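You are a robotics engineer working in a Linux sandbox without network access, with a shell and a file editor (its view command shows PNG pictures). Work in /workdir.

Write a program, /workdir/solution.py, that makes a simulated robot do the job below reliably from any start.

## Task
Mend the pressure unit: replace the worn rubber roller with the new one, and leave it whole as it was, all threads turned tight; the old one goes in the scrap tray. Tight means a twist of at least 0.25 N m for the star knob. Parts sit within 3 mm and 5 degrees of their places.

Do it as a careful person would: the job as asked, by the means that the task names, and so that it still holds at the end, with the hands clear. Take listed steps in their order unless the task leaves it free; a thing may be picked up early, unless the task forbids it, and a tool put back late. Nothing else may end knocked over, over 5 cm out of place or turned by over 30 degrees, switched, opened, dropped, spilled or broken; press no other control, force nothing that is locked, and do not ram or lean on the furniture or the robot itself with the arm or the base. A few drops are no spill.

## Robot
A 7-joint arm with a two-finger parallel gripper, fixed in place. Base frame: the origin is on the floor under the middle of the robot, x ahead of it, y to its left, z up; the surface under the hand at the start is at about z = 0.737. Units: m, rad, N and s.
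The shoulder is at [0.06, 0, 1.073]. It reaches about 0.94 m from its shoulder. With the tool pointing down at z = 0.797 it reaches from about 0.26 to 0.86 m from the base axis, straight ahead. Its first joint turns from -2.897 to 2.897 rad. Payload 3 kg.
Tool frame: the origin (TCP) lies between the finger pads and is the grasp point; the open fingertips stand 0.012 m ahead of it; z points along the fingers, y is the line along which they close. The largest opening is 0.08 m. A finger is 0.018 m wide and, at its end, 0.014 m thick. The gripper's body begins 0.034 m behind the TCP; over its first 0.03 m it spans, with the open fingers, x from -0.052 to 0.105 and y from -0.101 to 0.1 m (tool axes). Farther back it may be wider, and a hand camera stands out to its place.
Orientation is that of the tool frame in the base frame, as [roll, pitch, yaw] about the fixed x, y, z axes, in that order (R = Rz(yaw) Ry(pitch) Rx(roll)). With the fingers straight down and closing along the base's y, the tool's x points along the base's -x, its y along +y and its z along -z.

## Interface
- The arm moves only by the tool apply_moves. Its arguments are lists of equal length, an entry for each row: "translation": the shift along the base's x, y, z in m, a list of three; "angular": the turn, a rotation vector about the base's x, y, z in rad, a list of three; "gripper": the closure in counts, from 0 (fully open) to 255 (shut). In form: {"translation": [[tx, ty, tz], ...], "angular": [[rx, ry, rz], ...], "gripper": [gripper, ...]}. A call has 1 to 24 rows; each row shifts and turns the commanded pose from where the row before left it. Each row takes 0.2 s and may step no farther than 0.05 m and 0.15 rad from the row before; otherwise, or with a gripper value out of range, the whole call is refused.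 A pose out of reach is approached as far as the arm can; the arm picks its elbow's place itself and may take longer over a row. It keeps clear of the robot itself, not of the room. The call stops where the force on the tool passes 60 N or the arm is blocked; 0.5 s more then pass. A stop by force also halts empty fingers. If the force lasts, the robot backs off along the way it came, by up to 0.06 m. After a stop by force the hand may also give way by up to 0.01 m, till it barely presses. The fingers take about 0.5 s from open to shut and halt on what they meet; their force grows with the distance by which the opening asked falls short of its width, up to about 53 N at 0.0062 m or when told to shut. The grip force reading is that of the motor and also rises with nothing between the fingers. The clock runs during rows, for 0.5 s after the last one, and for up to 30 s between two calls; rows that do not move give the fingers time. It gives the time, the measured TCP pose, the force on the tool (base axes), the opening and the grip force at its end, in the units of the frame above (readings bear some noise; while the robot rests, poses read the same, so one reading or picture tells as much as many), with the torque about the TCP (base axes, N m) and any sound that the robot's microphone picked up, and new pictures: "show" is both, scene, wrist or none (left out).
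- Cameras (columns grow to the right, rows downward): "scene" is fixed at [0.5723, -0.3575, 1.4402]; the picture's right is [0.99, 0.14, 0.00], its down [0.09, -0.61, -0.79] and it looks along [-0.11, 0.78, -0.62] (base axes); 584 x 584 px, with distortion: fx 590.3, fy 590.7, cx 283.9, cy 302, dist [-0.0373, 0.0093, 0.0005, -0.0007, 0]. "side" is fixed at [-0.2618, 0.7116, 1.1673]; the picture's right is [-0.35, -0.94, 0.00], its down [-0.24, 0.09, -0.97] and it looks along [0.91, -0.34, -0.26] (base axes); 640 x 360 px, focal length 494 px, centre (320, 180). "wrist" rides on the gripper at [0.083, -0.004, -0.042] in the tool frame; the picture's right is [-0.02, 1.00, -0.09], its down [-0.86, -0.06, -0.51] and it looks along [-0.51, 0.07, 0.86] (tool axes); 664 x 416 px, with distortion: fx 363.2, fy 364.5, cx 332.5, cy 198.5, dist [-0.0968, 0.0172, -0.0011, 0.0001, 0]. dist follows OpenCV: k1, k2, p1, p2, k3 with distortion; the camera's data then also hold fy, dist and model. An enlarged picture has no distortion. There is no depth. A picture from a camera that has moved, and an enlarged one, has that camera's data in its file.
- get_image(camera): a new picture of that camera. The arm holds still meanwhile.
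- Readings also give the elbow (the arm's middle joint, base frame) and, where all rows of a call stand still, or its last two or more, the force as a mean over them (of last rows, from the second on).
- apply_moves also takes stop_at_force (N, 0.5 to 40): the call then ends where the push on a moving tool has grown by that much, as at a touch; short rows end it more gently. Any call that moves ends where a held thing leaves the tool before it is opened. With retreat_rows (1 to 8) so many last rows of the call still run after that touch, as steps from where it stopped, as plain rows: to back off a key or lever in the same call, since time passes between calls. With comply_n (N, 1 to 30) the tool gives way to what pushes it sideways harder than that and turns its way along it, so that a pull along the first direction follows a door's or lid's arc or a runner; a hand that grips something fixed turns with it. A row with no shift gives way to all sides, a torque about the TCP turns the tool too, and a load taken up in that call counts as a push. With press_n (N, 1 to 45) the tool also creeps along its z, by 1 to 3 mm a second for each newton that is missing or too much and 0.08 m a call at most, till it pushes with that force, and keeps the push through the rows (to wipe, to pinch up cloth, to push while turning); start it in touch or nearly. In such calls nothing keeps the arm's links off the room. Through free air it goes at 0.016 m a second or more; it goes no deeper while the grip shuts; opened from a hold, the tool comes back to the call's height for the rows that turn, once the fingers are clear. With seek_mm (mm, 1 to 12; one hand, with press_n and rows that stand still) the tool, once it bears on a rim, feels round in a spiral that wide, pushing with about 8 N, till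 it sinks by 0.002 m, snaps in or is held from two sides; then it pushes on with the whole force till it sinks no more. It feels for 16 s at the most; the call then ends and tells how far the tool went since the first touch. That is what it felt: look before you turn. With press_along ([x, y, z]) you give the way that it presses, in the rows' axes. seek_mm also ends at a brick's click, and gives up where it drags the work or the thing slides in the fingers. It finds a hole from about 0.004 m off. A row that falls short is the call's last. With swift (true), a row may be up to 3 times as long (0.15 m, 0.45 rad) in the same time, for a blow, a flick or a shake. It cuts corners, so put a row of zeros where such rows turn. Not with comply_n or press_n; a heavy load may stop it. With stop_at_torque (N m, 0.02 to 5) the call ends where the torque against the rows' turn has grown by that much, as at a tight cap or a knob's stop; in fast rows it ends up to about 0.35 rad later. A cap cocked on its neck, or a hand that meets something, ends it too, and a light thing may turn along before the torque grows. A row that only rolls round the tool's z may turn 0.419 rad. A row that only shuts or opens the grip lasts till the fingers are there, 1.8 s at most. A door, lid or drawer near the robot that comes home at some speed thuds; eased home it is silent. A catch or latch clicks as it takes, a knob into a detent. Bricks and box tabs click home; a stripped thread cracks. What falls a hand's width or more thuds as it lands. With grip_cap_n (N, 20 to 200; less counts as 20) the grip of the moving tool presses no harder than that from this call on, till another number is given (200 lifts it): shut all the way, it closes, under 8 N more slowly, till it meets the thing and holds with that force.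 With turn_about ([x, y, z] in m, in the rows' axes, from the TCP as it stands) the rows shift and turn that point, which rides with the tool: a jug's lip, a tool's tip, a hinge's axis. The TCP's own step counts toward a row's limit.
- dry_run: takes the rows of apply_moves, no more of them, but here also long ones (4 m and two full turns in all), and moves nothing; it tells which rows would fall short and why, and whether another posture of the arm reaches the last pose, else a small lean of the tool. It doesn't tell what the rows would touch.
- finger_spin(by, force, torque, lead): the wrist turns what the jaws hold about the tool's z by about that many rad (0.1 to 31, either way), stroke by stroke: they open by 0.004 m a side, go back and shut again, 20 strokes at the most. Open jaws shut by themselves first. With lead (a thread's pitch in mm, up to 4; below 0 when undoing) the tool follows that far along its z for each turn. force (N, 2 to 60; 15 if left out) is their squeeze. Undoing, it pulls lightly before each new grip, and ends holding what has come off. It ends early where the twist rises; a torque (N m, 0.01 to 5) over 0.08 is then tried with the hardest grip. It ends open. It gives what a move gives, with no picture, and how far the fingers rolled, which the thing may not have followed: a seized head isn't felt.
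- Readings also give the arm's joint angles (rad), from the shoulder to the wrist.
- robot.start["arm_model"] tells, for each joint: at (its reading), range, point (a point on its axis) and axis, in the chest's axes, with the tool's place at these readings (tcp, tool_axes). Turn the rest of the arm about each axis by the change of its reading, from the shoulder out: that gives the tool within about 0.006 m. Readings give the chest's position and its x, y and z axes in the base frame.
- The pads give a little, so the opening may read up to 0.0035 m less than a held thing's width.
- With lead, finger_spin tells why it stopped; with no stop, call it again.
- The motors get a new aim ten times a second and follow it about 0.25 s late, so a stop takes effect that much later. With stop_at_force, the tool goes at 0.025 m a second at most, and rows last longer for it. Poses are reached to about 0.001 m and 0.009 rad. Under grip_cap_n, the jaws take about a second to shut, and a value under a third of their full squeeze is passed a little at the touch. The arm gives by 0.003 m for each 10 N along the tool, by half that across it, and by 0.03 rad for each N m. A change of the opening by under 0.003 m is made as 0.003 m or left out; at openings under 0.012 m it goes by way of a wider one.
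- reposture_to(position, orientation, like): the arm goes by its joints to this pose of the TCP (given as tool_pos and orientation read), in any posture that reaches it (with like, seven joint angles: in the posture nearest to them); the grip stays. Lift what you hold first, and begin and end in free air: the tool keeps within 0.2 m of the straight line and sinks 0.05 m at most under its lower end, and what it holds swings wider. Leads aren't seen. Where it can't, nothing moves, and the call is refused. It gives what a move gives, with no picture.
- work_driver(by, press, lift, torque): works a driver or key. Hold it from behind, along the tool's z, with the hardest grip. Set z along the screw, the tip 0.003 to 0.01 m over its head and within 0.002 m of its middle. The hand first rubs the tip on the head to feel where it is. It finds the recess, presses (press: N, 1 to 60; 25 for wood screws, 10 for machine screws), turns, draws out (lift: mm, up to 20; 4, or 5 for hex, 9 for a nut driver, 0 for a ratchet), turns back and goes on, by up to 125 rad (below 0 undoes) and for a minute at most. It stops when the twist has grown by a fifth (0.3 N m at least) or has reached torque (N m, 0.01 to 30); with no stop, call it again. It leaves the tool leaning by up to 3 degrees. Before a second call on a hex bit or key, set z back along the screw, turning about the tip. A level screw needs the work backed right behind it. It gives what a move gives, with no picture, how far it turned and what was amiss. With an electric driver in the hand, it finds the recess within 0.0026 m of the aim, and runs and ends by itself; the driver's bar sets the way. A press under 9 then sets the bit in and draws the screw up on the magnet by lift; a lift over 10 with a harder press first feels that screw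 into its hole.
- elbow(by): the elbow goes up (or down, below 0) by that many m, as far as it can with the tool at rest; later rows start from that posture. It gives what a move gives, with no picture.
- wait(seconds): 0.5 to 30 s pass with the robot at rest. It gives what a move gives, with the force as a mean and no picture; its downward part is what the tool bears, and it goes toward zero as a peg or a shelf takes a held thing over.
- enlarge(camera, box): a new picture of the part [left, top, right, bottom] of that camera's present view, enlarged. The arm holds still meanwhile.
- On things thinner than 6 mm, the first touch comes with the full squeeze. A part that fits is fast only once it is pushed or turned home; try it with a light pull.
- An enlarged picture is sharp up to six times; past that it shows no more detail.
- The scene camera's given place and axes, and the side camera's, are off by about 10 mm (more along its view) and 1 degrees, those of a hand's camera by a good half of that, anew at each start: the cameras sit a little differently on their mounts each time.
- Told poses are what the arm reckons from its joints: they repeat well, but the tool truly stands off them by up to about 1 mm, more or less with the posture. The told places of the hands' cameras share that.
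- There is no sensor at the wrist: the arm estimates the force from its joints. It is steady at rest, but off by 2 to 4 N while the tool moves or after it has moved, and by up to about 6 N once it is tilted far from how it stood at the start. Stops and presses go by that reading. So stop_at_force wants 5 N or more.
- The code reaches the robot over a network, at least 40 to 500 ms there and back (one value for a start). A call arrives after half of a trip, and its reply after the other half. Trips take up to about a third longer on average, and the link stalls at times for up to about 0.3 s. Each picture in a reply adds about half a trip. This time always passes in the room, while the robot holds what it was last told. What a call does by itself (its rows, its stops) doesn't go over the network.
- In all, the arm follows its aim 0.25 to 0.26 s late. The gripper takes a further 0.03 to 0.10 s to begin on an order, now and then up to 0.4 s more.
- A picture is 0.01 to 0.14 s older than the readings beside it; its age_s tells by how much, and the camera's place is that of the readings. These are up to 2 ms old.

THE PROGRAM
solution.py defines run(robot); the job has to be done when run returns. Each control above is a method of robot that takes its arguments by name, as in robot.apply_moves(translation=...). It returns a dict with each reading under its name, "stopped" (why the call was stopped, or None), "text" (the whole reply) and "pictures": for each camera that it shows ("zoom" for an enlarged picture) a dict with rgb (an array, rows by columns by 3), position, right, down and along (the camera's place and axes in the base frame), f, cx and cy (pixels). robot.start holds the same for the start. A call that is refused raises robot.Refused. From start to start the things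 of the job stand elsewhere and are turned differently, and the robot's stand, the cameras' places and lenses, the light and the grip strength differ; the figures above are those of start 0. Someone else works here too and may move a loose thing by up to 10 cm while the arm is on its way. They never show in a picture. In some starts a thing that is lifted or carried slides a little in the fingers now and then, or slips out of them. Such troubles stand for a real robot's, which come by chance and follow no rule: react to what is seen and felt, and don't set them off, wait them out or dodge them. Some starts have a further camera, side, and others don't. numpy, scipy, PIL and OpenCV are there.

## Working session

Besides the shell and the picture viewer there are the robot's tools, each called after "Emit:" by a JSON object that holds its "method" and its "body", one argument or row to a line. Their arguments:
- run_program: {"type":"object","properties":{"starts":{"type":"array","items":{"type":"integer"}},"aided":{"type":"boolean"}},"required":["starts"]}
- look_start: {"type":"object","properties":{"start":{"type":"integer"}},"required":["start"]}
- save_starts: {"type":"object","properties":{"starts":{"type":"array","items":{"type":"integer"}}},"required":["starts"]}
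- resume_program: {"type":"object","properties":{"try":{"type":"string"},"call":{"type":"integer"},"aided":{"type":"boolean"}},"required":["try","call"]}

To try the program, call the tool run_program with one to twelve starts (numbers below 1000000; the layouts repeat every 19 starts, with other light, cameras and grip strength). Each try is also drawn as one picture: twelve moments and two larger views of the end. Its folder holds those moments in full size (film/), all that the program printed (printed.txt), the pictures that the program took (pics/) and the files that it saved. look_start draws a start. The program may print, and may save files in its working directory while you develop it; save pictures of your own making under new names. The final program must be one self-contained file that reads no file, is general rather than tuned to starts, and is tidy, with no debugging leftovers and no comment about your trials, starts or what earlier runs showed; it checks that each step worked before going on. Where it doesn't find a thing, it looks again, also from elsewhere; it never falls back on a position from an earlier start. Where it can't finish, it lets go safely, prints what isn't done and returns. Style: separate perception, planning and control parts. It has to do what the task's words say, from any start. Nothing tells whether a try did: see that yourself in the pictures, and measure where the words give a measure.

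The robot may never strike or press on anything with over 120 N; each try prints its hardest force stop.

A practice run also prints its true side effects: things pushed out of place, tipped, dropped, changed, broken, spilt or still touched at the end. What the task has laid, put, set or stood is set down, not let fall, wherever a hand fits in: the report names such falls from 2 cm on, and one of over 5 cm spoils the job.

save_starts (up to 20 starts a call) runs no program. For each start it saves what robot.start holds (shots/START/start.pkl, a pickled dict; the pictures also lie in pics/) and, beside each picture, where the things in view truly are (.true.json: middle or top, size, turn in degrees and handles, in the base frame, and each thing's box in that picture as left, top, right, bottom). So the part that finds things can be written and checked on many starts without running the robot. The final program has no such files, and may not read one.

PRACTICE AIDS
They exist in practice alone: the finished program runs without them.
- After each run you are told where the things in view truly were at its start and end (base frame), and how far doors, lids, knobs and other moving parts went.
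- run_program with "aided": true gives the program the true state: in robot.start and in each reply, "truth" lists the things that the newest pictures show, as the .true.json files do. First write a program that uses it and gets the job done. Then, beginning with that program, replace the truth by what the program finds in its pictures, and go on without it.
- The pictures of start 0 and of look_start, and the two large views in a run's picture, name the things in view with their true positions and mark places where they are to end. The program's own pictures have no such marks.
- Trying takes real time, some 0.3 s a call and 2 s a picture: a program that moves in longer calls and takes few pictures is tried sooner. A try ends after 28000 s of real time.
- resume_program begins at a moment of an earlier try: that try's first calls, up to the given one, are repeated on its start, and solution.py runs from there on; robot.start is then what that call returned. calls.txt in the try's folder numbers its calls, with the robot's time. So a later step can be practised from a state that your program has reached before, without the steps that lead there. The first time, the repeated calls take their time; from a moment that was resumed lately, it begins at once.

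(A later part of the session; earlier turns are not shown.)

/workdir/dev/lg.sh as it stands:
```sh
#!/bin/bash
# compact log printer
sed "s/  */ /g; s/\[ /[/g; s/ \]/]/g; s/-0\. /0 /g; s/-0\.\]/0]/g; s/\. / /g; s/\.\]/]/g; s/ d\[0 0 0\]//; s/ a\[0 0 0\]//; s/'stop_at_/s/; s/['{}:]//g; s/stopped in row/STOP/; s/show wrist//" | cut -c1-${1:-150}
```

View /workdir/view/a.png

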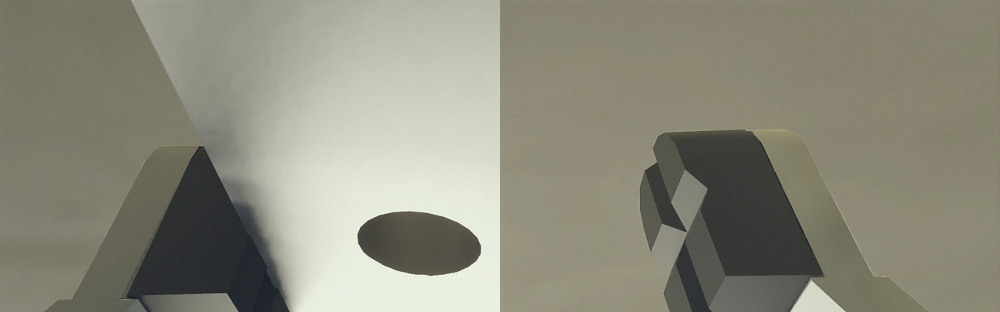

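```bash
cd /workdir; sed -n '/== set_aside collar/,$p' runs/014_start26/log.txt | grep -v "convincing.*False" | grep -v "^  #" | head -30 | dev/lg.sh 175; echo; sed -n '/== refit first/,$p' runs/014_start34/log.txt | dev/lg.sh 135 | sed 's/STOP \([0-9]*\).*/STOP \1/'
```

```text
== set_aside collar call 215 t 456
 v27 
 * convincing unit True q0.82 c1.00 [468.7 429.5 732.8] y-35.20 t0.0 s0.969
 v28 [brass coll [-0.7 0.5 6.8] t0]
 * see_load 0.84 [0 -0.4 0.8] [0 0.1 0]
DROP collar [-39.6 -120.1 51.5]
Trying again, as the collar slipped out of the fingers.
 v29 
 v30 
 * convincing collar True q0.89 c1.00 [370 351.9 732.9] y-35.61 t1.9 s0.969
 * seek_fallen collar True [370.1 352.1 740.2] [370.1 352.1 733.4] y-35.61 t0.0 s0.969 TRUE [([0.37, 0.353, 0.74], 0)]
 v31 
 * convincing collar True q0.87 c1.00 [370.4 352.2 732.8] y-35.51 t0.0 s0.969
 v32 [brass coll [-0.7 0.1 7.6] t0]
 * see_load 0.94 [0 -0.3 1.1] [0 0.3 0]
DROP collar [-39.8 -120.4 52.9]
Trying again, as the collar slipped out of the fingers.
 v33 
 v34 
 * convincing collar True q0.55 c1.00 [473.5 425.9 792] y-34.57 t18.5 s0.969
 * seek_fallen collar True [473.5 428 798.5] [473.5 425.9 792] y-34.57 t18.5 s0.969 TRUE [([0.37, 0.357, 0.74], 0)]
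Trying again, as the hand has no room at the collar.
Trying again, as the hand has no room at the collar.
Trying again, as the hand has no room at the collar.
Giving up, as the hand has no room at the collar Not done take off the collar; put the worn roller in the scrap tray; fit the new roller; fit the collar; fit the bridge plate;

== refit first star knob call 268 t 515
 #269 t518 n10 d[-128.4 141.4 -102.8] a[0 0 -42.7] g67 -> p[390.6 485.7 801.5] y174.2 F[0.5 3.9 -4.2] T0.08 w59.4 q1.37 
 #270 t519 n1 g67  -> p[390.4 485.5 801.7] y174.2 F[0.5 3.8 -3.9] T0.12 w59.4 q1.37 
 v37 
 * convincing first star knob True q0.91 c0.98 [390 486.4 739.5] y-131.40 t0.0 s0.997
 #271 t522 n15 d[-0.2 0.8 -17] a[0 0 105] g97 -> p[390.7 486.4 785] y-80.5 F[0.2 2 -3.6] T0.12 w49.5 q-0.24 
 #272 t524 n5 d[0 0 -23] g97 sforce 10 -> p[390.5 486.8 761.7] y-80.6 F[0.5 1.9 -4.5] T0.15 w49.5 q-0.21 
 #273 t525 n1 d[-0.3 -0.2 0.3] a[-0.1 0.3 -0.1] g97 -> p[390.5 486.8 761.7] y-80.6 F[0 2.2 -3.4] T0.12 w49.5 q-0.23 
 #274 t526 n1 d[-0.3 -0.2 0.3] a[0 0 -0.1] g97 -> p[390.6 486.9 762.9] y-81.1 F[0.2 1.5 -3.8] T0.1 w49.5 q-0.22 
 #275 t527 n1 d[-0.3 -0.3 -0.4] a[0 0 0.2] g97 -> p[389.5 486.3 761.9] y-81.1 F[0.3 1.3 -2.9] T0.1 w49.5 q-0.21 
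 #276 t528 n1 d[0.3 0.1 0.2] a[0 0 0.2] g97 -> p[389.6 486.3 761.9] y-80.5 F[0.6 0.9 -2.8] T0.08 w49.5 q-0.22 
 #277 t529 n2 g255 -> p[389.8 486.4 762.3] y-80.6 F[0.8 2.5 -2.6] T0.08 w36.3 q-0.22 
 #278 t532 n12 d[82.7 -61.6 132.1] a[0 0 -53.7] g255 -> p[472.9 424.1 894.9] y-134.3 F[0.6 1.3 -4.7] T0.08 w36.3 q0.29 
 #279 t533 n1 g255  -> p[472.8 424.2 894.7] y-134.3 F[0.5 1.3 -4.7] T0.09 w36.3 q0.29 
 v38 [star knob [0 -0.3 10.7] t0]
 * see_load 0.85 [0 -0.1 -1.2] [0 0 -0.5]
 * convincing unit True q0.70 c1.00 [552.8 368.5 738.1] y-35.95 t0.0 s0.997
 #280 t539 n23 d[1.4 1.1 -20] a[0 0 165.3] g255 -> p[475 426.3 874.6] y30.8 F[-0.5 3.4 -3.8] T0.09 w36.3 q-2.31 
 #281 t540 n1 d[0 0 -5] g255 -> p[474.9 426.6 869.3] y30.7 F[-0.3 1.9 -2.9] T0.13 w36.3 q-2.30 
 #282 t540 n1 d[-0.7 -0.5 -0.2] a[0 -0.1 0.3] g255 -> p[473.9 426.1 869] y31.3 F[1.6 2.5 -2.8] T0.12 w36.3 q-2.31 
 #283 t541 n1 d[-0.1 -0.2 0] a[0 -0.1 -0.1] g255 -> p[474 426.1 869.1] y31.2 F[1.5 2.4 -2.7] T0.11 w36.3 q-2.31 
 #284 t542 n1 d[-0.2 -0.2 0] a[0.1 0 -0.1] g255 -> p[474 426.1 869.1] y31.2 F[1.5 2.4 -2.7] T0.13 w36.3 q-2.31 
 #285 t543 n1 d[-0.2 -0.2 0] a[0.1 0 -0.1] g255 -> p[474 426.1 869.1] y31.2 F[1.5 2.4 -2.7] T0.13 w36.3 q-2.31 
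 #286 t544 n1 d[-0.2 -0.2 0] a[0.1 0 -0.1] g255 -> p[473.6 425 868.8] y31.0 F[1.1 1.7 -3.3] T0.08 w36.3 q-2.30 
 #287 t544 n1 d[0 0.5 0.1] a[-0.1 0.1 0.1] g255 -> p[473.7 425.3 868.9] y30.9 F[1 2 -3] T0.04 w36.3 q-2.30 
 #288 t546 n7 d[0 0 -24.8] g255 sforce 10 -> p[473.5 425.9 856.8] y30.9 F[-0.3 3.9 -4.3] T0.0 w36.3 q-2.29 STOP 6
 #289 t549 n10 d[0 0.1 0] a[0 0 -80.2] g255 press_n 7, storque 0.5 -> p[473.8 426.4 856.6] y-49.0 F[-2.6 -0.2 7.5] T0.02 w36.3 q-1.02 
 * height_over 0.5
 #290 t551 n2 g97 -> p[473.8 426.4 856.6] y-49.0 F[-0.5 2.5 -1.7] T-0.03 w49.5 q-1.02 
 #291 t552 n2 d[0 0 40] g97 -> p[473.7 425.6 892.5] y-49.1 F[-1.3 1.9 -5.8] T-0.02 w49.5 q-1.06 
 #292 t555 n12 d[-0.1 -0.6 -2.6] a[0.3 0 -85.1] g97 -> p[473.5 425.2 890.1] y-134.4 F[-0.3 1 -2.9] T-0.02 w49.5 q0.29 
 #293 t556 n1 g97  -> p[473.5 425.1 890.1] y-134.3 F[-0.3 1 -2.9] T-0.03 w49.5 q0.29 
 v39 
 * convincing unit True q0.75 c1.00 [553.3 368.5 739.2] y-36.76 t0.0 s0.997
 * convincing first star knob True q0.70 c0.93 [475 427 833.1] y-39.78 t0.0 s0.997
 * height_on_pin first star knob 7.99
 #294 t561 n22 d[1.3 1.1 -14] a[0 0 165.3] g97 -> p[476 427.1 875.6] y31.1 F[-0.1 2.5 -3.1] T0.09 w49.5 q-2.32 
 #295 t563 n5 d[0 0 -23] g97 sforce 10 -> p[475.6 427 852.9] y31.0 F[-0.2 -0.2 -3] T0.15 w49.5 q-2.30 
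 #296 t564 n1 d[-0.4 0 2.5] a[0.1 0 0.1] g97 -> p[475.7 426.9 855.4] y31.0 F[-0.9 0.4 -3] T0.1 w49.5 q-2.31 
 #297 t564 n1 d[-0.4 0 1] a[0.1 0 0.1] g97 -> p[475.1 426.7 856.6] y31.0 F[-1.7 1.4 -4.8] T0.08 w49.5 q-2.31 
 #298 t566 n2 g255 -> p[474.9 427 856.6] y31.0 F[-2.1 1.8 -5.2] T0.12 w36.3 q-2.31 
 #299 t566 n1 d[0 0 -6] g255 -> p[474.9 427 856.6] y31.0 F[-4.4 -2.1 8.5] T0.11 w36.3 q-2.31 
 #300 t569 n11 d[0 0 -0.8] a[-0.2 -0.6 -240.5] g255 storque 0.35 -> p[474.7 429.8 855.8] y150.9 F[-1 4.9 9.4] T0.01 w36.3 q1.50 
 #301 t570 n3 d[0 0 6] g97 -> p[474.9 426.9 854.9] y150.3 F[0.4 2.3 -4.5] T0.01 w49.3 q1.50 
 #302 t573 n11 a[0.2 0.6 240.6] g97 -> p[475.2 427.2 855.3] y31.6 F[1.6 1.6 -4.4] T0.03 w49.3 q-2.31 
 #303 t574 n2 g255 -> p[475 427.5 855.3] y31.4 F[0.4 2.5 -5.1] T0.01 w36.3 q-2.31 
 #304 t575 n1 d[0 0 -5.5] g255 -> p[475 427.6 855.3] y31.3 F[-0.9 -0.1 8.4] T0.03 w36.3 q-2.31 
 #305 t579 n11 d[0 0 -0.8] a[-0.2 0.3 -241.1] g255 storque 0.35 -> p[476.8 426.7 854.9] y150.1 F[2.4 -0.4 8.7] T-0.01 w36.3 q1.50 
 #306 t580 n3 d[0 0 5.9] g97 -> p[474.7 426.7 854.2] y150.1 F[1.2 3.9 -5.4] T0.03 w49.5 q1.50 
 #307 t583 n11 a[0.2 -0.3 240.6] g97 -> p[475 427.3 854.7] y31.0 F[-0.2 2.5 -5.1] T0.05 w49.5 q-2.30 
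 #308 t584 n2 g255 -> p[475.1 427.2 854.8] y30.6 F[0.2 1.5 -4.7] T0.07 w36.3 q-2.29 
 #309 t585 n1 d[0 0 -5.6] g255 -> p[475.1 427.3 854.8] y30.6 F[-1.9 -1.9 9.3] T0.06 w36.3 q-2.29 
 #310 t587 n11 d[0 0 -0.8] a[0.2 -0.3 -240.5] g255 storque 0.35 -> p[476 427.5 854.2] y150.5 F[2.6 0.3 7] T0.06 w36.3 q1.50 
 #311 t589 n3 d[0 0 6] g97 -> p[475.1 427.3 853.8] y150.5 F[0.1 1.3 -5.3] T0.02 w49.5 q1.50 
 #312 t592 n11 a[-0.2 0.3 240.6] g97 -> p[475 427.1 854] y31.2 F[-1.8 3.2 -3] T0.08 w49.5 q-2.31 
 #313 t593 n2 g255 -> p[474.9 427.2 854] y31.0 F[-2 3.2 -2.8] T0.11 w36.3 q-2.31 
 #314 t594 n1 d[0 0 -5.7] g255 -> p[474.9 427.2 854] y31.0 F[-3.9 0 8.6] T0.08 w36.3 q-2.31 
 #315 t596 n11 d[0 0 -0.8] a[-0.7 1.2 -240.7] g255 storque 0.35 -> p[476.7 427.3 853.1] y150.3 F[1.7 2.1 4.9] T0.0 w36.3 q1.50 
 #316 t598 n3 d[0 0 5.6] g97 -> p[474.9 426.4 852.4] y150.3 F[-0.2 3.6 -6] T0.0 w49.3 q1.49 
 #317 t600 n11 a[0.7 -1.2 240.6] g97 -> p[475.3 427.2 853.2] y31.3 F[1.9 1.8 -3.7] T0.1 w49.3 q-2.31 
 #318 t602 n2 g255 -> p[474.6 426.9 852.6] y31.2 F[1.7 1.7 -4.2] T0.12 w36.3 q-2.31 
 #319 t603 n1 d[0 0 -5.6] g255 -> p[474.6 426.9 852.6] y31.2 F[-0.8 -2.3 9.5] T0.11 w36.3 q-2.31 
 #320 t606 n11 d[0 0 -0.8] a[0.2 0.6 -240.8] g255 storque 0.35 -> p[476.8 427.2 852.1] y150.3 F[1.6 -1.9 7] T0.04 w36.3 q1.50 
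 #321 t607 n3 d[0 0 5.4] g97 -> p[475 427.3 851.5] y150.2 F[-0.3 2.5 -4.9] T0.03 w49.5 q1.50 
 #322 t610 n11 a[-0.2 -0.6 240.6] g97 -> p[475.4 427 851.4] y31.5 F[0.3 1.9 -4.6] T-0.1 w49.5 q-2.31 
 #323 t611 n1 d[-0.3 0 0.8] a[0 0.1 -0.2] g97 -> p[474.4 426.7 852.5] y30.7 F[0.6 1.5 -4.4] T-0.09 w49.5 q-2.30 
 #324 t612 n2 g255 -> p[474.3 426.9 852.5] y30.7 F[0.4 1.4 -4.8] T-0.09 w36.3 q-2.30 
 #325 t613 n1 d[0 0 -5.7] g255 -> p[474.4 427 852.5] y30.7 F[-1.9 -2.7 9.2] T-0.12 w36.3 q-2.30 
 #326 t617 n11 d[0 0 -0.8] a[-0.1 0.1 -240.2] g255 storque 0.35 -> p[476.4 426.3 851.9] y150.3 F[1 -1 7.6] T0.01 w36.3 q1.50 
 #327 t618 n3 d[0 0 5.9] g97 -> p[474 427.4 851] y150.3 F[2.3 1.8 -4.4] T0.01 w49.3 q1.50 
 #328 t621 n11 a[0.1 -0.1 240.6] g97 -> p[474.4 427 851.3] y31.3 F[2.2 3.5 -4.7] T0.04 w49.3 q-2.31 
 #329 t622 n2 g255 -> p[474.7 427.1 851.3] y31.3 F[1.1 3.1 -5] T0.04 w36.5 q-2.31 
 #330 t623 n1 d[0 0 -5.2] g255 -> p[474.7 427.2 851.3] y31.3 F[-0.7 0.1 6.6] T0.02 w36.5 q-2.31 
 #331 t626 n11 d[0 0 -0.8] a[-1 -0.7 -240.8] g255 storque 0.35 -> p[475.5 427.6 850.8] y150.4 F[1.4 0.8 7.9] T-0.02 w36.5 q1.49 
 #332 t627 n3 d[0 0 5.6] g97 -> p[474.4 427 850.4] y150.4 F[0.3 5.2 -5] T-0.02 w49.5 q1.49 
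 #333 t630 n11 a[1 0.7 240.6] g97 -> p[474.9 426.7 850.9] y31.3 F[0 3.5 -4.2] T-0.03 w49.5 q-2.31 
 #334 t632 n2 g255 -> p[474.5 427.1 850.6] y31.1 F[-0.8 2.8 -5] T-0.02 w36.3 q-2.31 
 #335 t633 n1 d[0 0 -5.6] g255 -> p[474.6 427.2 850.6] y31.1 F[-2.8 -0.7 8.8] T-0.05 w36.3 q-2.31 
 #336 t636 n11 d[0 0 -0.8] a[0.1 0.2 -240.8] g255 storque 0.35 -> p[476.3 427.1 850] y150.2 F[0.2 -0.2 6.8] T0.02 w36.3 q1.50 
 #337 t637 n3 d[0 0 5.5] g97 -> p[474.6 427.3 849] y150.2 F[-2.8 0.5 -3.3] T0.07 w49.5 q1.50 
 #338 t640 n11 a[-0.1 -0.2 240.6] g97 -> p[474.2 427.2 850.1] y31.3 F[-1.1 2.2 -4.3] T0.01 w49.5 q-2.31 
 #339 t641 n1 d[0.4 -0.1 0.3] a[-0.1 -0.1 -0.1] g97 -> p[474.1 427 849.6] y30.8 F[-0.5 2.3 -4.2] T0.03 w49.5 q-2.30 
 #340 t642 n1 d[0.5 0 0.6] a[-0.1 -0.1 0.2] g97 -> p[475.6 426.6 850.5] y30.8 F[0.5 1.7 -4.1] T0.0 w49.5 q-2.31 
 #341 t642 n1 d[-0.4 0.2 0] a[-0.1 -0.1 0.2] g97 -> p[475 427.8 850.6] y31.3 F[1.8 0.9 -3.6] T-0.01 w49.5 q-2.31 
 #342 t643 n1 d[-0.1 -0.5 0] a[0.2 0 -0.1] g97 -> p[475.1 426.3 850.9] y31.3 F[0.9 0.5 -2.6] T0.02 w49.5 q-2.31 
 #343 t644 n1 d[-0.1 0.4 -0.2] a[0.2 0 -0.1] g97 -> p[474.9 426.7 850.8] y30.8 F[-0.4 1.5 -3.7] T0.03 w49.5 q-2.31 
 #344 t646 n2 g255 -> p[474.6 426.9 850.3] y30.8 F[-0.7 2.3 -3.6] T0.1 w36.3 q-2.31 
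 #345 t646 n1 d[0 0 -6.3] g255 -> p[474.7 427.1 850.3] y30.8 F[-2.8 -1.8 12] T0.03 w36.3 q-2.31 
 #346 t649 n11 d[0 0 -0.8] a[-0.9 0.5 -240.4] g255 storque 0.35 -> p[476.7 427.5 849.7] y150.6 F[1.2 2.9 10] T-0.04 w36.3 q1.49 
 #347 t650 n3 d[0 0 6] g97 -> p[474.9 427 848.7] y150.6 F[-0.9 0.7 -4.1] T0.0 w49.5 q1.48 
 #348 t653 n11 a[0.9 -0.5 240.6] g97 -> p[474.9 426.8 848.9] y31.6 F[-2 1.3 -3.5] T0.0 w49.5 q-2.31 
 #349 t654 n2 g255 -> p[474.9 427.2 848.5] y31.4 F[-1.6 0.7 -3] T0.0 w36.3 q-2.31 
 #350 t655 n1 d[0 0 -5.1] g255 -> p[474.9 427.2 848.4] y31.4 F[-3.5 -2.9 9] T0.02 w36.3 q-2.31 
 #351 t657 n5 d[0 0 -0.4] a[0.7 0.2 -108] g255 storque 0.35 -> p[475.2 428.8 848] y-63.3 F[-2 3.3 -3.6] T-0.01 w36.3 q-0.81 STOP 5
 #352 t658 n1 d[0 0 -6] g255 -> p[475.3 429 848] y-63.2 F[-4.3 0 10.2] T-0.03 w36.3 q-0.81 
 #353 t659 n1 a[0 0 -1.7] g255 -> p[476 430.1 848] y-63.9 F[-0.6 1 11.8] T0.54 w36.3 q-0.79 
 #354 t660 n1 a[0 0 -1.7] g255 -> p[476.1 430.2 848] y-65.5 F[-0.5 4.8 7.3] T0.54 w36.3 q-0.77 
 #355 t660 n1 a[0 0 -1.7] g255 -> p[476.2 430.2 848] y-67.3 F[-1.6 4 9.6] T0.46 w36.3 q-0.74 
 #356 t661 n1 a[0 0 -1.7] g255 -> p[476.3 430.3 848] y-68.7 F[-1.8 2.9 10.7] T0.74 w36.3 q-0.72 
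 #357 t662 n3 d[0 0 6] g97 -> p[475.3 428.8 848.3] y-69.8 F[0.1 3.5 -5.4] T0.1 w49.5 q-0.70 
 #358 t663 n2 d[0 0 40] g97 -> p[475 428.5 887.6] y-69.8 F[0 2.8 -5.3] T0.1 w49.5 q-0.75 
 #359 t666 n9 d[-0.2 -1.8 6] a[-0.1 0.2 -64] g97 -> p[475.2 427.7 894.1] y-134.2 F[-0.9 2.2 -2.9] T-0.02 w49.5 q0.26 
 #360 t667 n1 g97  -> p[475.3 427.7 894] y-133.9 F[-1 2.3 -2.9] T-0.01 w49.5 q0.25 
 v40 
 * convincing unit True q0.86 c1.00 [554.9 369.4 738.9] y-37.39 t0.0 s0.997
 * convincing first star knob True q0.85 c0.93 [477.2 428.8 825.5] y-26.61 t0.0 s0.997
 * height_on_pin first star knob 0.41
== refit second star knob call 360 t 667
 #361 t670 n12 d[173.3 -231.1 -81.7] a[0 0 6.8] g97 -> p[648.9 195.9 812.1] y-127.0 F[-0.4 2.6 -2.9] T0.07 w49.5 q-0.29 
 #362 t671 n1 g97  -> p[648.5 196.4 812] y-127.0 F[0 2.7 -3] T0.06 w49.5 q-0.29 
 v41 
 * convincing second star knob True q0.92 c0.94 [648.2 195.7 739.4] y-141.54 t0.0 s0.997
 #363 t672 n2 d[-0.1 -0.1 -27] g97 -> p[648.1 196.5 785.2] y-127.0 F[-0.3 1.5 -3.7] T-0.06 w49.5 q-0.28 
 #364 t674 n5 d[0 0 -23] g97 sforce 10 -> p[648.6 196.4 762.3] y-127.0 F[0.5 1.7 -4.8] T-0.05 w49.5 q-0.26 
 #365 t675 n1 d[-0.2 -0.4 0] a[0 -0.1 -0.2] g97 -> p[648.4 196.3 762.1] y-127.0 F[0.4 1.6 -4.8] T-0.04 w49.5 q-0.26 
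 #366 t675 n1 d[-0.1 -0.4 0.1] a[0 -0.1 -0.2] g97 -> p[648.5 196.3 762.3] y-127.6 F[-0.5 1.7 -4.9] T0.0 w49.5 q-0.25 
 #367 t676 n1 d[-0.2 -0.4 0] a[-0.2 0.2 0.1] g97 -> p[647.6 195.6 762.4] y-127.5 F[-0.5 1.7 -4.4] T-0.04 w49.5 q-0.26 
 #368 t677 n1 d[0.4 0 -0.1] a[0 -0.1 0.1] g97 -> p[647.7 195.5 762.5] y-127.5 F[-0.4 1.7 -4.5] T-0.06 w49.5 q-0.26 
 #369 t678 n1 d[0.3 0.1 -0.1] a[0 -0.1 0.1] g97 -> p[649.1 195 762.4] y-127.5 F[-0.4 1.4 -4] T-0.03 w49.5 q-0.26 
 #370 t679 n1 d[-0.5 0.4 -0.1] a[0 -0.1 0.1] g97 -> p[647.7 195.4 762.6] y-127.0 F[-0.5 2.1 -2.8] T-0.06 w49.5 q-0.26 
 #371 t680 n2 g255 -> p[647.7 195.4 762.4] y-127.0 F[-0.5 2.2 -2.8] T-0.08 w36.3 q-0.26 
 #372 t683 n11 d[-15.2 114.6 131.4] a[-0.1 0.4 -24.6] g255 -> p[632.8 310 893] y-151.5 F[-0.1 2.1 -4.8] T0.03 w36.3 q0.21 
 #373 t684 n1 g255  -> p[632.6 310.7 893.3] y-151.5 F[-0.6 2 -5] T0.02 w36.3 q0.21 
 v42 [star knob [-0.6 0.1 10.3] t1]
 * see_load 0.72 [0 -0.1 -1.1] [0.1 -0.1 -2.6]
 * convincing unit True q0.61 c1.00 [555.2 369.3 738.4] y-37.34 t0.0 s0.997
 #374 t689 n23 d[0.7 0.1 -19.9] a[0 0 165.3] g255 -> p[633.3 309.8 873.3] y13.2 F[-2.4 1.3 -3.9] T0.05 w36.3 q-2.40 
 #375 t690 n1 d[0 0 -5] g255 -> p[632.9 310 868.2] y13.6 F[-2.3 1.2 -2.1] T0.09 w36.3 q-2.41 
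 #376 t691 n1 d[0.2 0.1 0.6] a[0 0.2 0.1] g255 -> p[632.9 310 869.4] y13.7 F[-2 0.4 -2] T-0.01 w36.3 q-2.41 
 #377 t692 n1 d[0.2 0.1 -0.2] a[0 0.2 0] g255 -> p[632.7 310.8 869.1] y13.7 F[-1.5 1 -2] T0.01 w36.3 q-2.42 
 #378 t693 n1 d[0.3 -0.4 0] a[-0.1 -0.2 0] g255 -> p[633.8 310.2 869] y13.7 F[0 1.3 -2.8] T0.01 w36.3 q-2.41 
 #379 t693 n1 d[-0.4 -0.1 0.1] a[0 0.2 0] g255 -> p[633.1 309.8 868.8] y13.7 F[-0.5 1.8 -4] T0.04 w36.3 q-2.42 
 #380 t694 n1 d[0.1 0.2 0.2] a[0.1 -0.1 0] g255 -> p[633.1 309.7 868.9] y13.7 F[-0.5 1.7 -3.9] T-0.01 w36.3 q-2.42 
 #381 t695 n1 d[0.1 0.2 0.1] a[0.1 0 0] g255 -> p[632.9 309.7 868.9] y13.7 F[-0.5 1.1 -4.8] T0.02 w36.3 q-2.42 
 #382 t697 n7 d[0 0 -24.7] g255 sforce 10 -> p[633.9 310.6 861.8] y13.7 F[-0.8 0.6 -4.3] T0.08 w36.3 q-2.40 STOP 6
 #383 t699 n10 d[-0.3 -0.2 0] a[0 0 -80.2] g255 press_n 7, storque 0.5 -> p[635.2 309.8 861.8] y-66.4 F[-1.1 -0.8 5.6] T0.14 w36.3 q-1.
 #384 t700 n1 g255  -> p[635.1 310 861.8] y-66.4 F[-1.1 -0.8 5.4] T0.15 w36.3 q-1.12 
 v43 [star knob [-0.1 0.2 10.8] t1]
 * see_load 0.67 [0 -1 -1.2] [-0.4 0.1 -53]
 * height_over 5.5
 #385 t704 n13 g255 press_n 8 -> p[635 310.8 861.8] y-66.4 F[-1.3 0 7.8] T0.12 w36.3 q-1.12 
 #386 t706 n10 d[-0.2 0.3 0] a[0 0 -80.2] g255 press_n 7, storque 0.5 -> p[634.9 309.8 861.9] y-146.5 F[-0.6 -1.5 3.7] T0.1 w36.3 q0.14
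 #387 t707 n1 g255  -> p[634.9 309.9 861.9] y-146.5 F[-0.9 -1.4 4.1] T0.12 w36.3 q0.14 
 v44 [star knob [-0.1 0.1 10.9] t1]
 * see_load 0.78 [0 -0.5 -1.2] [-0.1 -0.3 -58.4]
 * height_over 5.7
 #388 t710 n13 g255 press_n 8 -> p[635 311.3 862] y-146.5 F[-0.5 2.3 7.8] T0.0 w36.3 q0.14 
 #389 t713 n10 d[0.3 0.7 0] a[0 0 -80.2] g255 press_n 7, storque 0.5 -> p[635.1 311.3 862] y133.2 F[0 2.1 5.3] T-0.08 w36.3 q1.40 
 #390 t714 n1 g255  -> p[635.1 311.2 862] y133.3 F[0 2.2 6] T-0.07 w36.3 q1.39 
 v45 [star knob [-0.1 -0.2 11] t0]
 * see_load 0.66 [0 -0.6 -1] [-0.5 0.2 -56.3]
 * height_over 5.8
 #391 t715 n2 d[0 0 7.2] g255 sforce 10 -> p[633.9 311.5 863.8] y133.3 F[-1.1 3.5 -3.4] T-0.04 w36.3 q1.39 
 #392 t718 n13 g255 -> p[633.5 311.3 864.1] y133.2 F[1 3.6 -4.6] T0.0 w36.3 q1.39 
 #393 t719 n2 d[0 0 5.1] g255 sforce 12 -> p[633.4 311.3 869.3] y133.1 F[-0.3 1.9 -3.7] T-0.05 w36.3 q1.39 
 #394 t723 n16 d[-89.4 -86.4 -66.9] a[0.3 -0.2 99] g255 -> p[544 225.4 802.4] y-128.3 F[-0.9 3.7 -4.4] T0.04 w36.3 q-0.19 
 #395 t724 n1 g255  -> p[544 225.4 802.3] y-127.8 F[-0.5 4.2 -3.9] T0.05 w36.3 q-0.20 
 v46 [star knob [-0.4 0.4 11.3] t0]
 * see_load 0.70 [0 -0.2 -0.7] [0 -0.1 -0.7]
 #396 t727 n10 d[0 0 -46.9] g255 sforce 7 -> p[544.5 226.4 762.3] y-127.8 F[-1.7 0.9 -2.2] T0.11 w36.3 q-0.13 STOP 10
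 * height_over -0.1
 #397 t728 n2 g97 -> p[543.8 225.1 762.4] y-127.8 F[-1 2.4 -3] T0.09 w49.3 q-0.13 
 #398 t729 n2 d[0 0 40] g97 -> p[543.9 224.9 802.5] y-127.8 F[-1.1 0.2 -4.5] T0.03 w49.3 q-0.18 
Trying again, as the second star knob didnt go onto the unit.
 #399 t730 n2 g97 -> p[544 225.1 802.2] y-127.8 F[-0.9 0.3 -4.3] T0.0 w49.3 q-0.18 
 #400 t731 n1 d[-0.5 -1.3 -0.1] g97 sforce 20 -> p[543.6 223.7 802.3] y-127.8 F[-1.7 2.2 -3.9] T0.03 w49.3 q-0.18 
 #401 t733 n2 g0 -> p[543.5 223.7 802.4] y-127.8 F[-1.8 2.2 -3.9] T0.03 w80.1 q-0.18 
 #402 t734 n2 d[0.8 1.6 0.1] a[-0.1 0.2 0.5] g0 -> p[544.3 225.8 802.3] y-127.3 F[-0.2 1.6 -3.8] T0.05 w80.1 q-0.19 
 #403 t735 n1 g0  -> p[544.3 225.8 802.4] y-127.3 F[-0.3 1.5 -3.8] T0.04 w80.1 q-0.19 
 v47 
 * convincing second star knob True q0.90 c0.94 [544.5 226.4 739.6] y-141.91 t0.0 s0.997
 #404 t736 n2 d[-0.3 -0.4 -17] g97 -> p[543.8 225.6 785] y-127.3 F[-1.4 3.6 -3.1] T-0.03 w49.9 q-0.17 
 #405 t738 n5 d[0 0 -23] g97 sforce 10 -> p[543.9 225.7 761.8] y-127.3 F[-0.7 4.6 -3.8] T-0.03 w49.9 q-0.15 
 #406 t739 n1 d[0.4 0.4 0.3] a[0.1 -0.1 0] g97 -> p[544.9 225.9 763] y-127.3 F[-1.3 3.5 -3.9] T0.0 w49.9 q-0.14 
 #407 t739 n1 d[-0.2 0.3 -0.4] a[-0.1 0.1 0] g97 -> p[544.6 225.8 762.6] y-127.3 F[-1.3 3.3 -4.2] T-0.01 w49.9 q-0.14 
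 #408 t740 n1 d[-0.1 0.3 -0.2] a[-0.1 0.1 0] g97 -> p[544 226.7 761.5] y-127.3 F[-1.7 2.8 -4.4] T0.02 w49.9 q-0.14 
 #409 t741 n1 d[0.3 -0.2 0.5] a[0.1 -0.1 0] g97 -> p[544.6 225.9 762.9] y-127.3 F[-1.9 3.7 -5.1] T0.0 w49.9 q-0.15 
 #410 t742 n1 d[-0.1 0.3 -0.4] a[0.1 -0.1 0] g97 -> p[544.4 226.3 762] y-127.3 F[-1.8 3.9 -5.2] T0.01 w49.9 q-0.14 
 #411 t743 n2 g255 -> p[544.4 226.4 762.1] y-127.3 F[-1.9 4 -5.3] T0.02 w36.3 q-0.14 
 #412 t746 n11 d[88.5 83.7 132] a[-0.1 0.2 -24.3] g255 -> p[632.3 310.3 894.3] y-151.8 F[-1.8 2.8 -4.9] T0.03 w36.3 q0.18 
 #413 t747 n1 g255  -> p[632.5 310.1 894.3] y-151.8 F[-1.8 2.9 -5.3] T0.03 w36.3 q0.18 
 v48 [star knob [-0.4 -0.4 10.3] t0]
 * see_load 0.82 [0 -0.4 -1.3] [0 -0.5 0.3]
 * convincing unit True q0.62 c1.00 [555.3 369.7 738.1] y-37.31 t0.0 s0.997
 #414 t752 n23 d[0.1 0.5 -20.2] a[0 0 165.4] g255 -> p[632.5 310.1 874] y13.2 F[-1.1 3.2 -3.5] T0.08 w36.3 q-2.44 
 #415 t753 n1 d[0 0 -5] g255 -> p[632.4 310.4 869.4] y13.1 F[-0.7 2.8 -3.1] T0.13 w36.3 q-2.44 
 #416 t754 n1 d[0.3 0.1 -0.3] a[0.1 0 0.4] g255 -> p[632.4 310.3 869.1] y13.6 F[-0.4 2.9 -3.4] T0.13 w36.3 q-2.45 
 #417 t755 n1 d[0.3 0.1 -0.2] a[0.1 0 0.1] g255 -> p[633.5 310.7 868.8] y13.6 F[-1.3 3.4 -3.2] T0.12 w36.3 q-2.45 
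 #418 t756 n1 d[-0.3 -0.1 0] a[0.1 0 0.1] g255 -> p[632.8 310.4 868.6] y14.2 F[-0.5 2.8 -4.1] T0.12 w36.3 q-2.46 
 #419 t757 n7 d[0 0 -24.7] g255 sforce 10 -> p[632.3 310.7 860.1] y14.1 F[-0.7 2.2 -3.5] T0.02 w36.3 q-2.44 STOP 5
 #420 t760 n10 d[0.1 0.1 0] a[0 0 -80.2] g255 press_n 7, storque 0.5 -> p[633.1 311.4 856.2] y-66.0 F[-0.6 4.5 6.6] T0.08 w36.3 q-1.17 
 * height_over 0.3
 #421 t762 n2 g97 -> p[633.1 311.4 856.2] y-66.0 F[1.3 3.5 -3.7] T0.08 w49.3 q-1.17 
 #422 t763 n2 d[0 0 40] g97 -> p[632.7 310.3 890.4] y-66.1 F[-1 2.2 -4.5] T-0.01 w49.3 q-1.19 
 #423 t766 n12 d[-0.1 -0.9 -2.2] a[0.2 0 -85.6] g97 -> p[633.1 309.4 887.9] y-151.7 F[-0.9 1.3 -4.3] T0.04 w49.3 q0.16 
 #424 t766 n1 g97  -> p[633.2 309.3 888] y-151.6 F[-0.9 1.3 -4.3] T0.04 w49.3 q0.16 
 v49 
 * convincing unit True q0.51 c1.00 [555.2 369.9 739.3] y-36.78 t0.0 s0.997
 * convincing second star knob True q0.88 c0.87 [633.5 311.3 833.6] y-20.31 t0.0 s0.997
 * height_on_pin second star knob 8.53
 #425 t772 n22 d[0.5 0.9 -13.5] a[0 0 165.4] g97 -> p[633.2 309 874.5] y13.6 F[0.8 2.7 -2.7] T0.06 w49.3 q-2.46 
 #426 t773 n5 d[0 0 -23] g97 sforce 10 -> p[633 309.1 852.1] y13.6 F[0.6 2.5 -3.4] T0.06 w49.3 q-2.45 
 #427 t774 n1 d[0.3 1.4 3.3] a[0.1 0 0.1] g97 -> p[633.5 310.7 855.7] y13.6 F[1.3 0.6 -4] T0.07 w49.3 q-2.45 
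 #428 t775 n1 d[0 0.4 1.1] a[0.1 0.1 0.1] g97 -> p[633.6 310.5 856.5] y13.6 F[1.5 0.5 -3.5] T0.08 w49.3 q-2.45 
 #429 t776 n1 d[-0.1 0.5 0.6] a[0.1 0 0.1] g97 -> p[633.4 311.4 856.4] y14.0 F[0 1.3 -4.2] T0.07 w49.3 q-2.46 
 #430 t777 n2 g255 -> p[633.4 311.4 856.5] y14.0 F[-0.3 1.6 -4.2] T0.05 w36.3 q-2.46 
 #431 t778 n1 d[0 0 -5.9] g255 -> p[633.5 311.5 856.5] y14.0 F[-3.9 -1.3 8.4] T0.08 w36.3 q-2.45 
 #432 t781 n11 d[0 0 -0.8] a[-0.7 0.7 -240.9] g255 storque 0.35 -> p[634 311.9 855.9] y133.1 F[0 1 6.1] T-0.02 w36.3 q1.36 
 #433 t782 n3 d[0 0 6.2] g97 -> p[632.8 311.6 855.8] y133.1 F[0.1 1.6 -5.2] T0.0 w49.5 q1.36 
 #434 t785 n11 a[0.7 -0.7 240.6] g97 -> p[632.7 311.9 856.3] y14.1 F[-0.2 1.7 -4.1] T0.01 w49.5 q-2.46 
 #435 t786 n1 d[0.4 -0.3 -0.3] a[0 -0.1 -0.2] g97 -> p[633.5 310.8 855.2] y13.6 F[-0.9 1.7 -3.8] T-0.01 w49.5 q-2.45 
 #436 t787 n2 g255 -> p[633.3 311.1 855.3] y13.6 F[-0.8 1.5 -4.3] T0.01 w36.3 q-2.45 
 #437 t788 n1 d[0 0 -5.5] g255 -> p[633.3 311.2 855.3] y13.6 F[-3.7 -0.6 6] T-0.01 w36.3 q-2.45 
 #438 t791 n11 d[0 0 -0.8] a[-1 0.1 -240.5] g255 storque 0.35 -> p[634.3 311.1 854.9] y133.2 F[-0.1 5.2 5.4] T-0.06 w36.3 q1.35 
 #439 t792 n3 d[0 0 6] g97 -> p[633.5 311.2 855.1] y133.2 F[-0.5 0.8 -5.8] T0.04 w49.5 q1.35 
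 #440 t795 n11 a[1 -0.1 240.6] g97 -> p[633.9 310.8 855.3] y14.0 F[-2.3 2.5 -4.6] T-0.04 w49.5 q-2.46 
 #441 t796 n1 d[-0.3 0.4 -0.2] a[-0.2 0 -0.1] g97 -> p[633.4 311.7 855.2] y13.6 F[-2.5 3.1 -3.5] T-0.11 w49.5 q-2.44 
 #442 t797 n2 g255 -> p[633.5 311.6 855.3] y13.5 F[-2.6 3.2 -2.9] T-0.08 w36.3 q-2.44 
 #443 t798 n1 d[0 0 -6.2] g255 -> p[633.7 311.9 855.4] y13.6 F[-6.4 0.4 11.8] T-0.07 w36.3 q-2.45 
 #444 t802 n11 d[0 0 -0.8] a[0.4 -0.8 -240.4] g255 storque 0.35 -> p[634.9 312.5 855] y-136.1 F[-0.7 1.2 -2.8] T0.21 w36.3 q-0.07 STOP 
 #445 t802 n1 d[0 0 -6] g255 -> p[634.9 312.5 854.9] y-136.0 F[-5.2 -1.2 7.9] T0.17 w36.3 q-0.07 
 #446 t803 n1 a[0 0 -1.7] g255 -> p[634.9 312.5 854.9] y-137.6 F[-4.6 -1.5 8.3] T0.23 w36.3 q-0.05 
 #447 t804 n1 a[0 0 -1.7] g255 -> p[635 312.5 854.9] y-139.3 F[-3 0.6 10.3] T0.22 w36.3 q-0.02 
 #448 t805 n1 a[0 0 -1.7] g255 -> p[635 312.5 854.9] y-141.1 F[-4.6 1.7 9.5] T0.17 w36.3 q0.01 
 #449 t806 n1 a[0 0 -1.7] g255 -> p[635 312.5 854.9] y-142.6 F[-4.6 1.9 9.1] T0.15 w36.3 q0.03 
 #450 t806 n1 a[0 0 -1.7] g255 -> p[635 312.5 854.9] y-144.5 F[-5.1 0.4 7.4] T0.13 w36.3 q0.06 
 #451 t807 n1 a[0 0 -1.7] g255 -> p[635.1 312.5 854.9] y-146.1 F[-5 0.5 6.9] T0.11 w36.3 q0.08 
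 #452 t808 n1 a[0 0 -1.7] g255 -> p[635.1 312.5 854.9] y-147.8 F[-5.2 0 6.6] T0.1 w36.3 q0.11 
 #453 t809 n1 a[0 0 -1.7] g255 -> p[635.5 312.9 854.8] y-149.5 F[-2.2 2.8 6] T0.07 w36.3 q0.14 
 #454 t810 n1 a[0 0 -1.7] g255 -> p[635.5 312.8 854.8] y-151.3 F[-2 2.5 5.1] T0.07 w36.3 q0.17 
 #455 t810 n1 a[0 0 -1.7] g255 -> p[635.5 312.8 854.8] y-153.1 F[-1 2 5.4] T0.0 w36.3 q0.20 
 #456 t811 n1 a[0 0 -1.7] g255 -> p[635.6 312.8 854.8] y-154.6 F[-2 0.4 6.1] T-0.01 w36.3 q0.22 
 #457 t812 n1 d[0 0 -0.5] g255 -> p[635.6 312.8 854.8] y-154.6 F[-2.8 0.2 7.7] T-0.01 w36.3 q0.22 
 #458 t814 n4 d[0 0 -0.2] a[0.3 0.2 -71.8] g255 storque 0.35 -> p[636 312.5 854.6] y133.3 F[-2.8 -0.5 8.8] T-0.07 w36.3 q1.35 
 #459 t815 n3 d[0 0 6.4] g97 -> p[635 312.6 854.1] y133.3 F[-0.5 0.4 -4] T-0.02 w49.3 q1.35 
 #460 t818 n11 a[-1 -0.6 240.6] g97 -> p[635.6 312.1 854.8] y14.3 F[0.6 2.6 -4.7] T0.01 w49.3 q-2.47 
 #461 t819 n1 d[-1.5 -1.1 -0.4] a[-0.1 0.2 0] g97 -> p[633.7 311.3 853.9] y13.9 F[-0.3 2.6 -3.5] T0.07 w49.3 q-2.46 
 #462 t820 n2 g255 -> p[633.5 311.7 853.9] y13.9 F[-0.9 2.2 -3.3] T0.08 w36.3 q-2.46 
 #463 t821 n1 d[0 0 -5.7] g255 -> p[633.6 311.8 853.9] y14.0 F[-3.9 -0.2 8.4] T0.11 w36.3 q-2.45 
 #464 t824 n11 d[0 0 -0.8] a[0.1 -0.4 -240.8] g255 storque 0.35 -> p[635.8 310.5 853.3] y133.1 F[0.4 -0.7 4.4] T-0.03 w36.3 q1.35 
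 #465 t825 n3 d[0 0 5.9] g97 -> p[633.4 310.8 852.9] y133.2 F[0.5 2.4 -6.1] T-0.06 w49.5 q1.35 
 #466 t828 n11 a[-0.1 0.4 240.6] g97 -> p[633.6 311.7 853.5] y14.4 F[-0.2 2.5 -3.6] T0.06 w49.5 q-2.46 
 #467 t829 n2 g255 -> p[633.6 311.6 853.2] y14.1 F[-0.4 2.8 -4.1] T0.05 w36.5 q-2.46 
 #468 t830 n1 d[0 0 -6] g255 -> p[633.6 311.7 853.1] y14.1 F[-4.3 0.1 8.3] T0.07 w36.5 q-2.46 
 #469 t833 n11 d[0 0 -0.8] a[0.5 1 -241.2] g255 storque 0.35 -> p[635.5 311.8 852.5] y132.6 F[1.9 5.1 6] T0.0 w36.3 q1.35 
 #470 t834 n3 d[0 0 5.9] g97 -> p[633.6 311.6 851.3] y132.6 F[0.1 3.5 -3.2] T-0.06 w49.5 q1.35 
 #471 t837 n11 a[-0.5 -1 240.6] g97 -> p[633.9 311.2 852.6] y13.6 F[0.3 4.5 -3.1] T0.02 w49.5 q-2.46 
 #472 t838 n2 g255 -> p[633.7 311.6 852.4] y13.5 F[0.4 4.6 -3.1] T0.06 w36.3 q-2.46 
 #473 t839 n1 d[0 0 -5.9] g255 -> p[633.8 311.7 852.4] y13.5 F[-3.2 2 9.2] T0.06 w36.3 q-2.46 
 #474 t842 n11 d[0 0 -0.8] a[-0.2 0.8 -240.4] g255 storque 0.35 -> p[635.9 311 851.5] y132.9 F[0.5 0.9 9.5] T0.09 w36.3 q1.34 
 #475 t843 n3 d[0 0 5.6] g97 -> p[633.8 311.1 850.1] y132.9 F[-1.3 2.2 -4.3] T0.0 w49.3 q1.33 
 #476 t846 n11 a[0.2 -0.8 240.6] g97 -> p[633.4 312 850] y13.8 F[2.3 2.1 -4.8] T0.03 w49.3 q-2.46 
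 #477 t846 n1 d[0 -0.4 1.2] a[0 0.2 0] g97 -> p[633.4 311.6 851.5] y13.3 F[1.2 2 -4.8] T0.07 w49.3 q-2.46 
 #478 t848 n2 g255 -> p[633.7 311.1 851.7] y13.3 F[1.8 2.8 -4.6] T0.05 w36.3 q-2.46 
 #479 t848 n1 d[0 0 -5.5] g255 -> p[633.7 311.1 851.7] y13.3 F[-1.7 0.3 5.7] T0.05 w36.3 q-2.46 
 #480 t851 n11 d[0 0 -0.8] a[0.7 0 -240.1] g255 storque 0.35 -> p[635.8 310 851] y133.5 F[0 -1 6.5] T0.08 w36.3 q1.33 
 #481 t853 n3 d[0 0 5.9] g97 -> p[633.4 310.5 850.8] y133.5 F[0.4 0.7 -5.1] T0.11 w49.5 q1.33 
 #482 t855 n11 a[-0.7 0 240.6] g97 -> p[633.9 311.6 851.4] y14.5 F[-2.5 3 -3.2] T-0.02 w49.5 q-2.48 
 #483 t857 n2 g255 -> p[634 311.1 851.1] y14.1 F[-1.5 2.4 -2.8] T-0.03 w36.3 q-2.48 
 #484 t858 n1 d[0 0 -6.2] g255 -> p[634.2 311.3 851] y14.1 F[-4.8 0.6 9.8] T-0.02 w36.3 q-2.48 
 #485 t861 n11 d[0 0 -0.8] a[-0.2 1.8 -241.3] g255 storque 0.35 -> p[635.7 310.8 850.2] y132.9 F[1.1 3.2 8.3] T0.07 w36.3 q1.33 
 #486 t862 n3 d[0 0 5.8] g97 -> p[633.3 311.3 849.1] y132.9 F[-0.8 3.7 -5] T-0.01 w49.3 q1.32 
 #487 t865 n11 a[0.2 -1.8 240.6] g97 -> p[633.1 311.2 850.1] y13.8 F[-1.7 3.1 -3.8] T-0.02 w49.3 q-2.46 
 #488 t866 n2 g255 -> p[633.5 311 849.1] y13.5 F[-2.5 2.7 -3.7] T0.02 w36.3 q-2.46 
 #489 t867 n1 d[0 0 -5.7] g255 -> p[633.5 311.1 849.1] y13.5 F[-5.4 0.7 6.3] T0.02 w36.3 q-2.46 
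 #490 t870 n11 d[0 0 -0.8] a[-0.4 -0.3 -240.6] g255 storque 0.35 -> p[635.8 309.6 848.7] y132.7 F[0.6 -0.7 8.5] T-0.06 w36.3 q1.34 
 #491 t871 n3 d[0 0 5.1] g97 -> p[633.8 311.1 847.6] y132.8 F[0.5 0.9 -3.7] T0.05 w49.5 q1.34 
 #492 t874 n11 a[0.4 0.3 240.6] g97 -> p[633.7 311.1 848.1] y13.6 F[-1.2 3 -2.6] T0.02 w49.5 q-2.47 
 #493 t875 n1 d[-0.2 0.2 1] a[-0.1 -0.1 0.1] g97 -> p[633.8 311.1 849.1] y13.6 F[-0.3 2.4 -3.6] T0.05 w49.5 q-2.47 
 #494 t877 n2 g255 -> p[633.9 310.8 848.8] y13.5 F[0 0.1 -3.2] T0.05 w36.3 q-2.46 
 #495 t877 n1 d[0 0 -5.4] g255 -> p[634 311 848.8] y13.5 F[-2.9 -1.3 6.8] T0.06 w36.3 q-2.46 
 #496 t879 n11 d[0 0 -0.8] a[-0.7 0.7 -240.5] g255 storque 0.35 -> p[635.5 312.6 848.6] y-100.3 F[-2.3 2.7 -2.8] T-0.16 w36.3 q-0.67 ST
 #497 t880 n1 d[0 0 -6] g255 -> p[635.8 312.8 848.5] y-100.3 F[-2.5 0.8 9.2] T0.16 w36.3 q-0.67 
 #498 t881 n1 a[0 0 -1.7] g255 -> p[635.9 312.8 848.4] y-101.1 F[-2.5 0.3 10.1] T0.65 w36.3 q-0.65 
 #499 t882 n1 a[0 0 -1.7] g255 -> p[636 312.8 848.3] y-102.8 F[-2.9 0.2 7.3] T0.51 w36.3 q-0.63 
 #500 t883 n1 a[0 0 -1.7] g255 -> p[636.1 312.8 848.2] y-104.1 F[-2.6 -0.9 9.3] T0.76 w36.3 q-0.61 
 #501 t884 n3 d[0 0 5.6] g97 -> p[635 312.6 848.4] y-105.7 F[0.6 2 -3.5] T0.03 w49.5 q-0.58 
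 #502 t885 n2 d[0 0 40] g97 -> p[635.2 312.1 887.5] y-105.7 F[-0.5 2.7 -5.9] T0.16 w49.5 q-0.61 
 #503 t887 n7 d[-2 -1.2 5.8] a[-0.2 0 -46] g97 -> p[633.5 311.1 894.2] y-151.6 F[-0.4 2.5 -3.3] T0.08 w49.5 q0.12 
 #504 t888 n1 g97  -> p[633.5 311.1 894.1] y-151.3 F[-0.8 2.7 -3.5] T0.07 w49.5 q0.12 
 v50 
 * convincing unit True q0.59 c1.00 [559.2 371.1 739.1] y-37.22 t0.0 s0.997
 * convincing second star knob True q0.67 c0.89 [637 312 825.1] y-24.31 t0.0 s0.997
 * height_on_pin second star knob -0.01
== scrap worn roller call 504 t 888
 #505 t891 n12 d[166.9 -229.6 -73.8] a[0 0 -22.2] g97 -> p[800 81.5 819.7] y-173.6 F[-1.5 1.8 -3.3] T0.06 w49.5 q0.06 
 #506 t892 n1 g97  -> p[799.9 81.6 819.9] y-173.6 F[-1.5 1.8 -3] T0.05 w49.5 q0.06 
 v51 
 * convincing worn roller True q0.91 c0.63 [800.2 81.7 743.5] y-4.62 t0.0 s0.997
The unit is mended.
 #507 t893 n2 g97 -> p[799.9 81.5 819.9] y-173.6 F[-1.4 1.8 -3] T0.05 w49.5 q0.06 
 #508 t894 n1 d[-0.5 -0.3 -0.3] a[0 -0.1 0.1] g97 sforce 20 -> p[800 81.5 819.9] y-173.6 F[-1.5 1.8 -3] T0.05 w49.5 q0.06 
 #509 t895 n2 g0 -> p[800 81.5 819.9] y-173.6 F[-1.5 1.8 -3] T0.05 w80.1 q0.06 
 #510 t897 n3 d[0.1 0 95] g0 -> p[799.8 80.8 915.4] y-173.6 F[0.1 2.1 -3.3] T0.03 w80.1 q0.05 
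```

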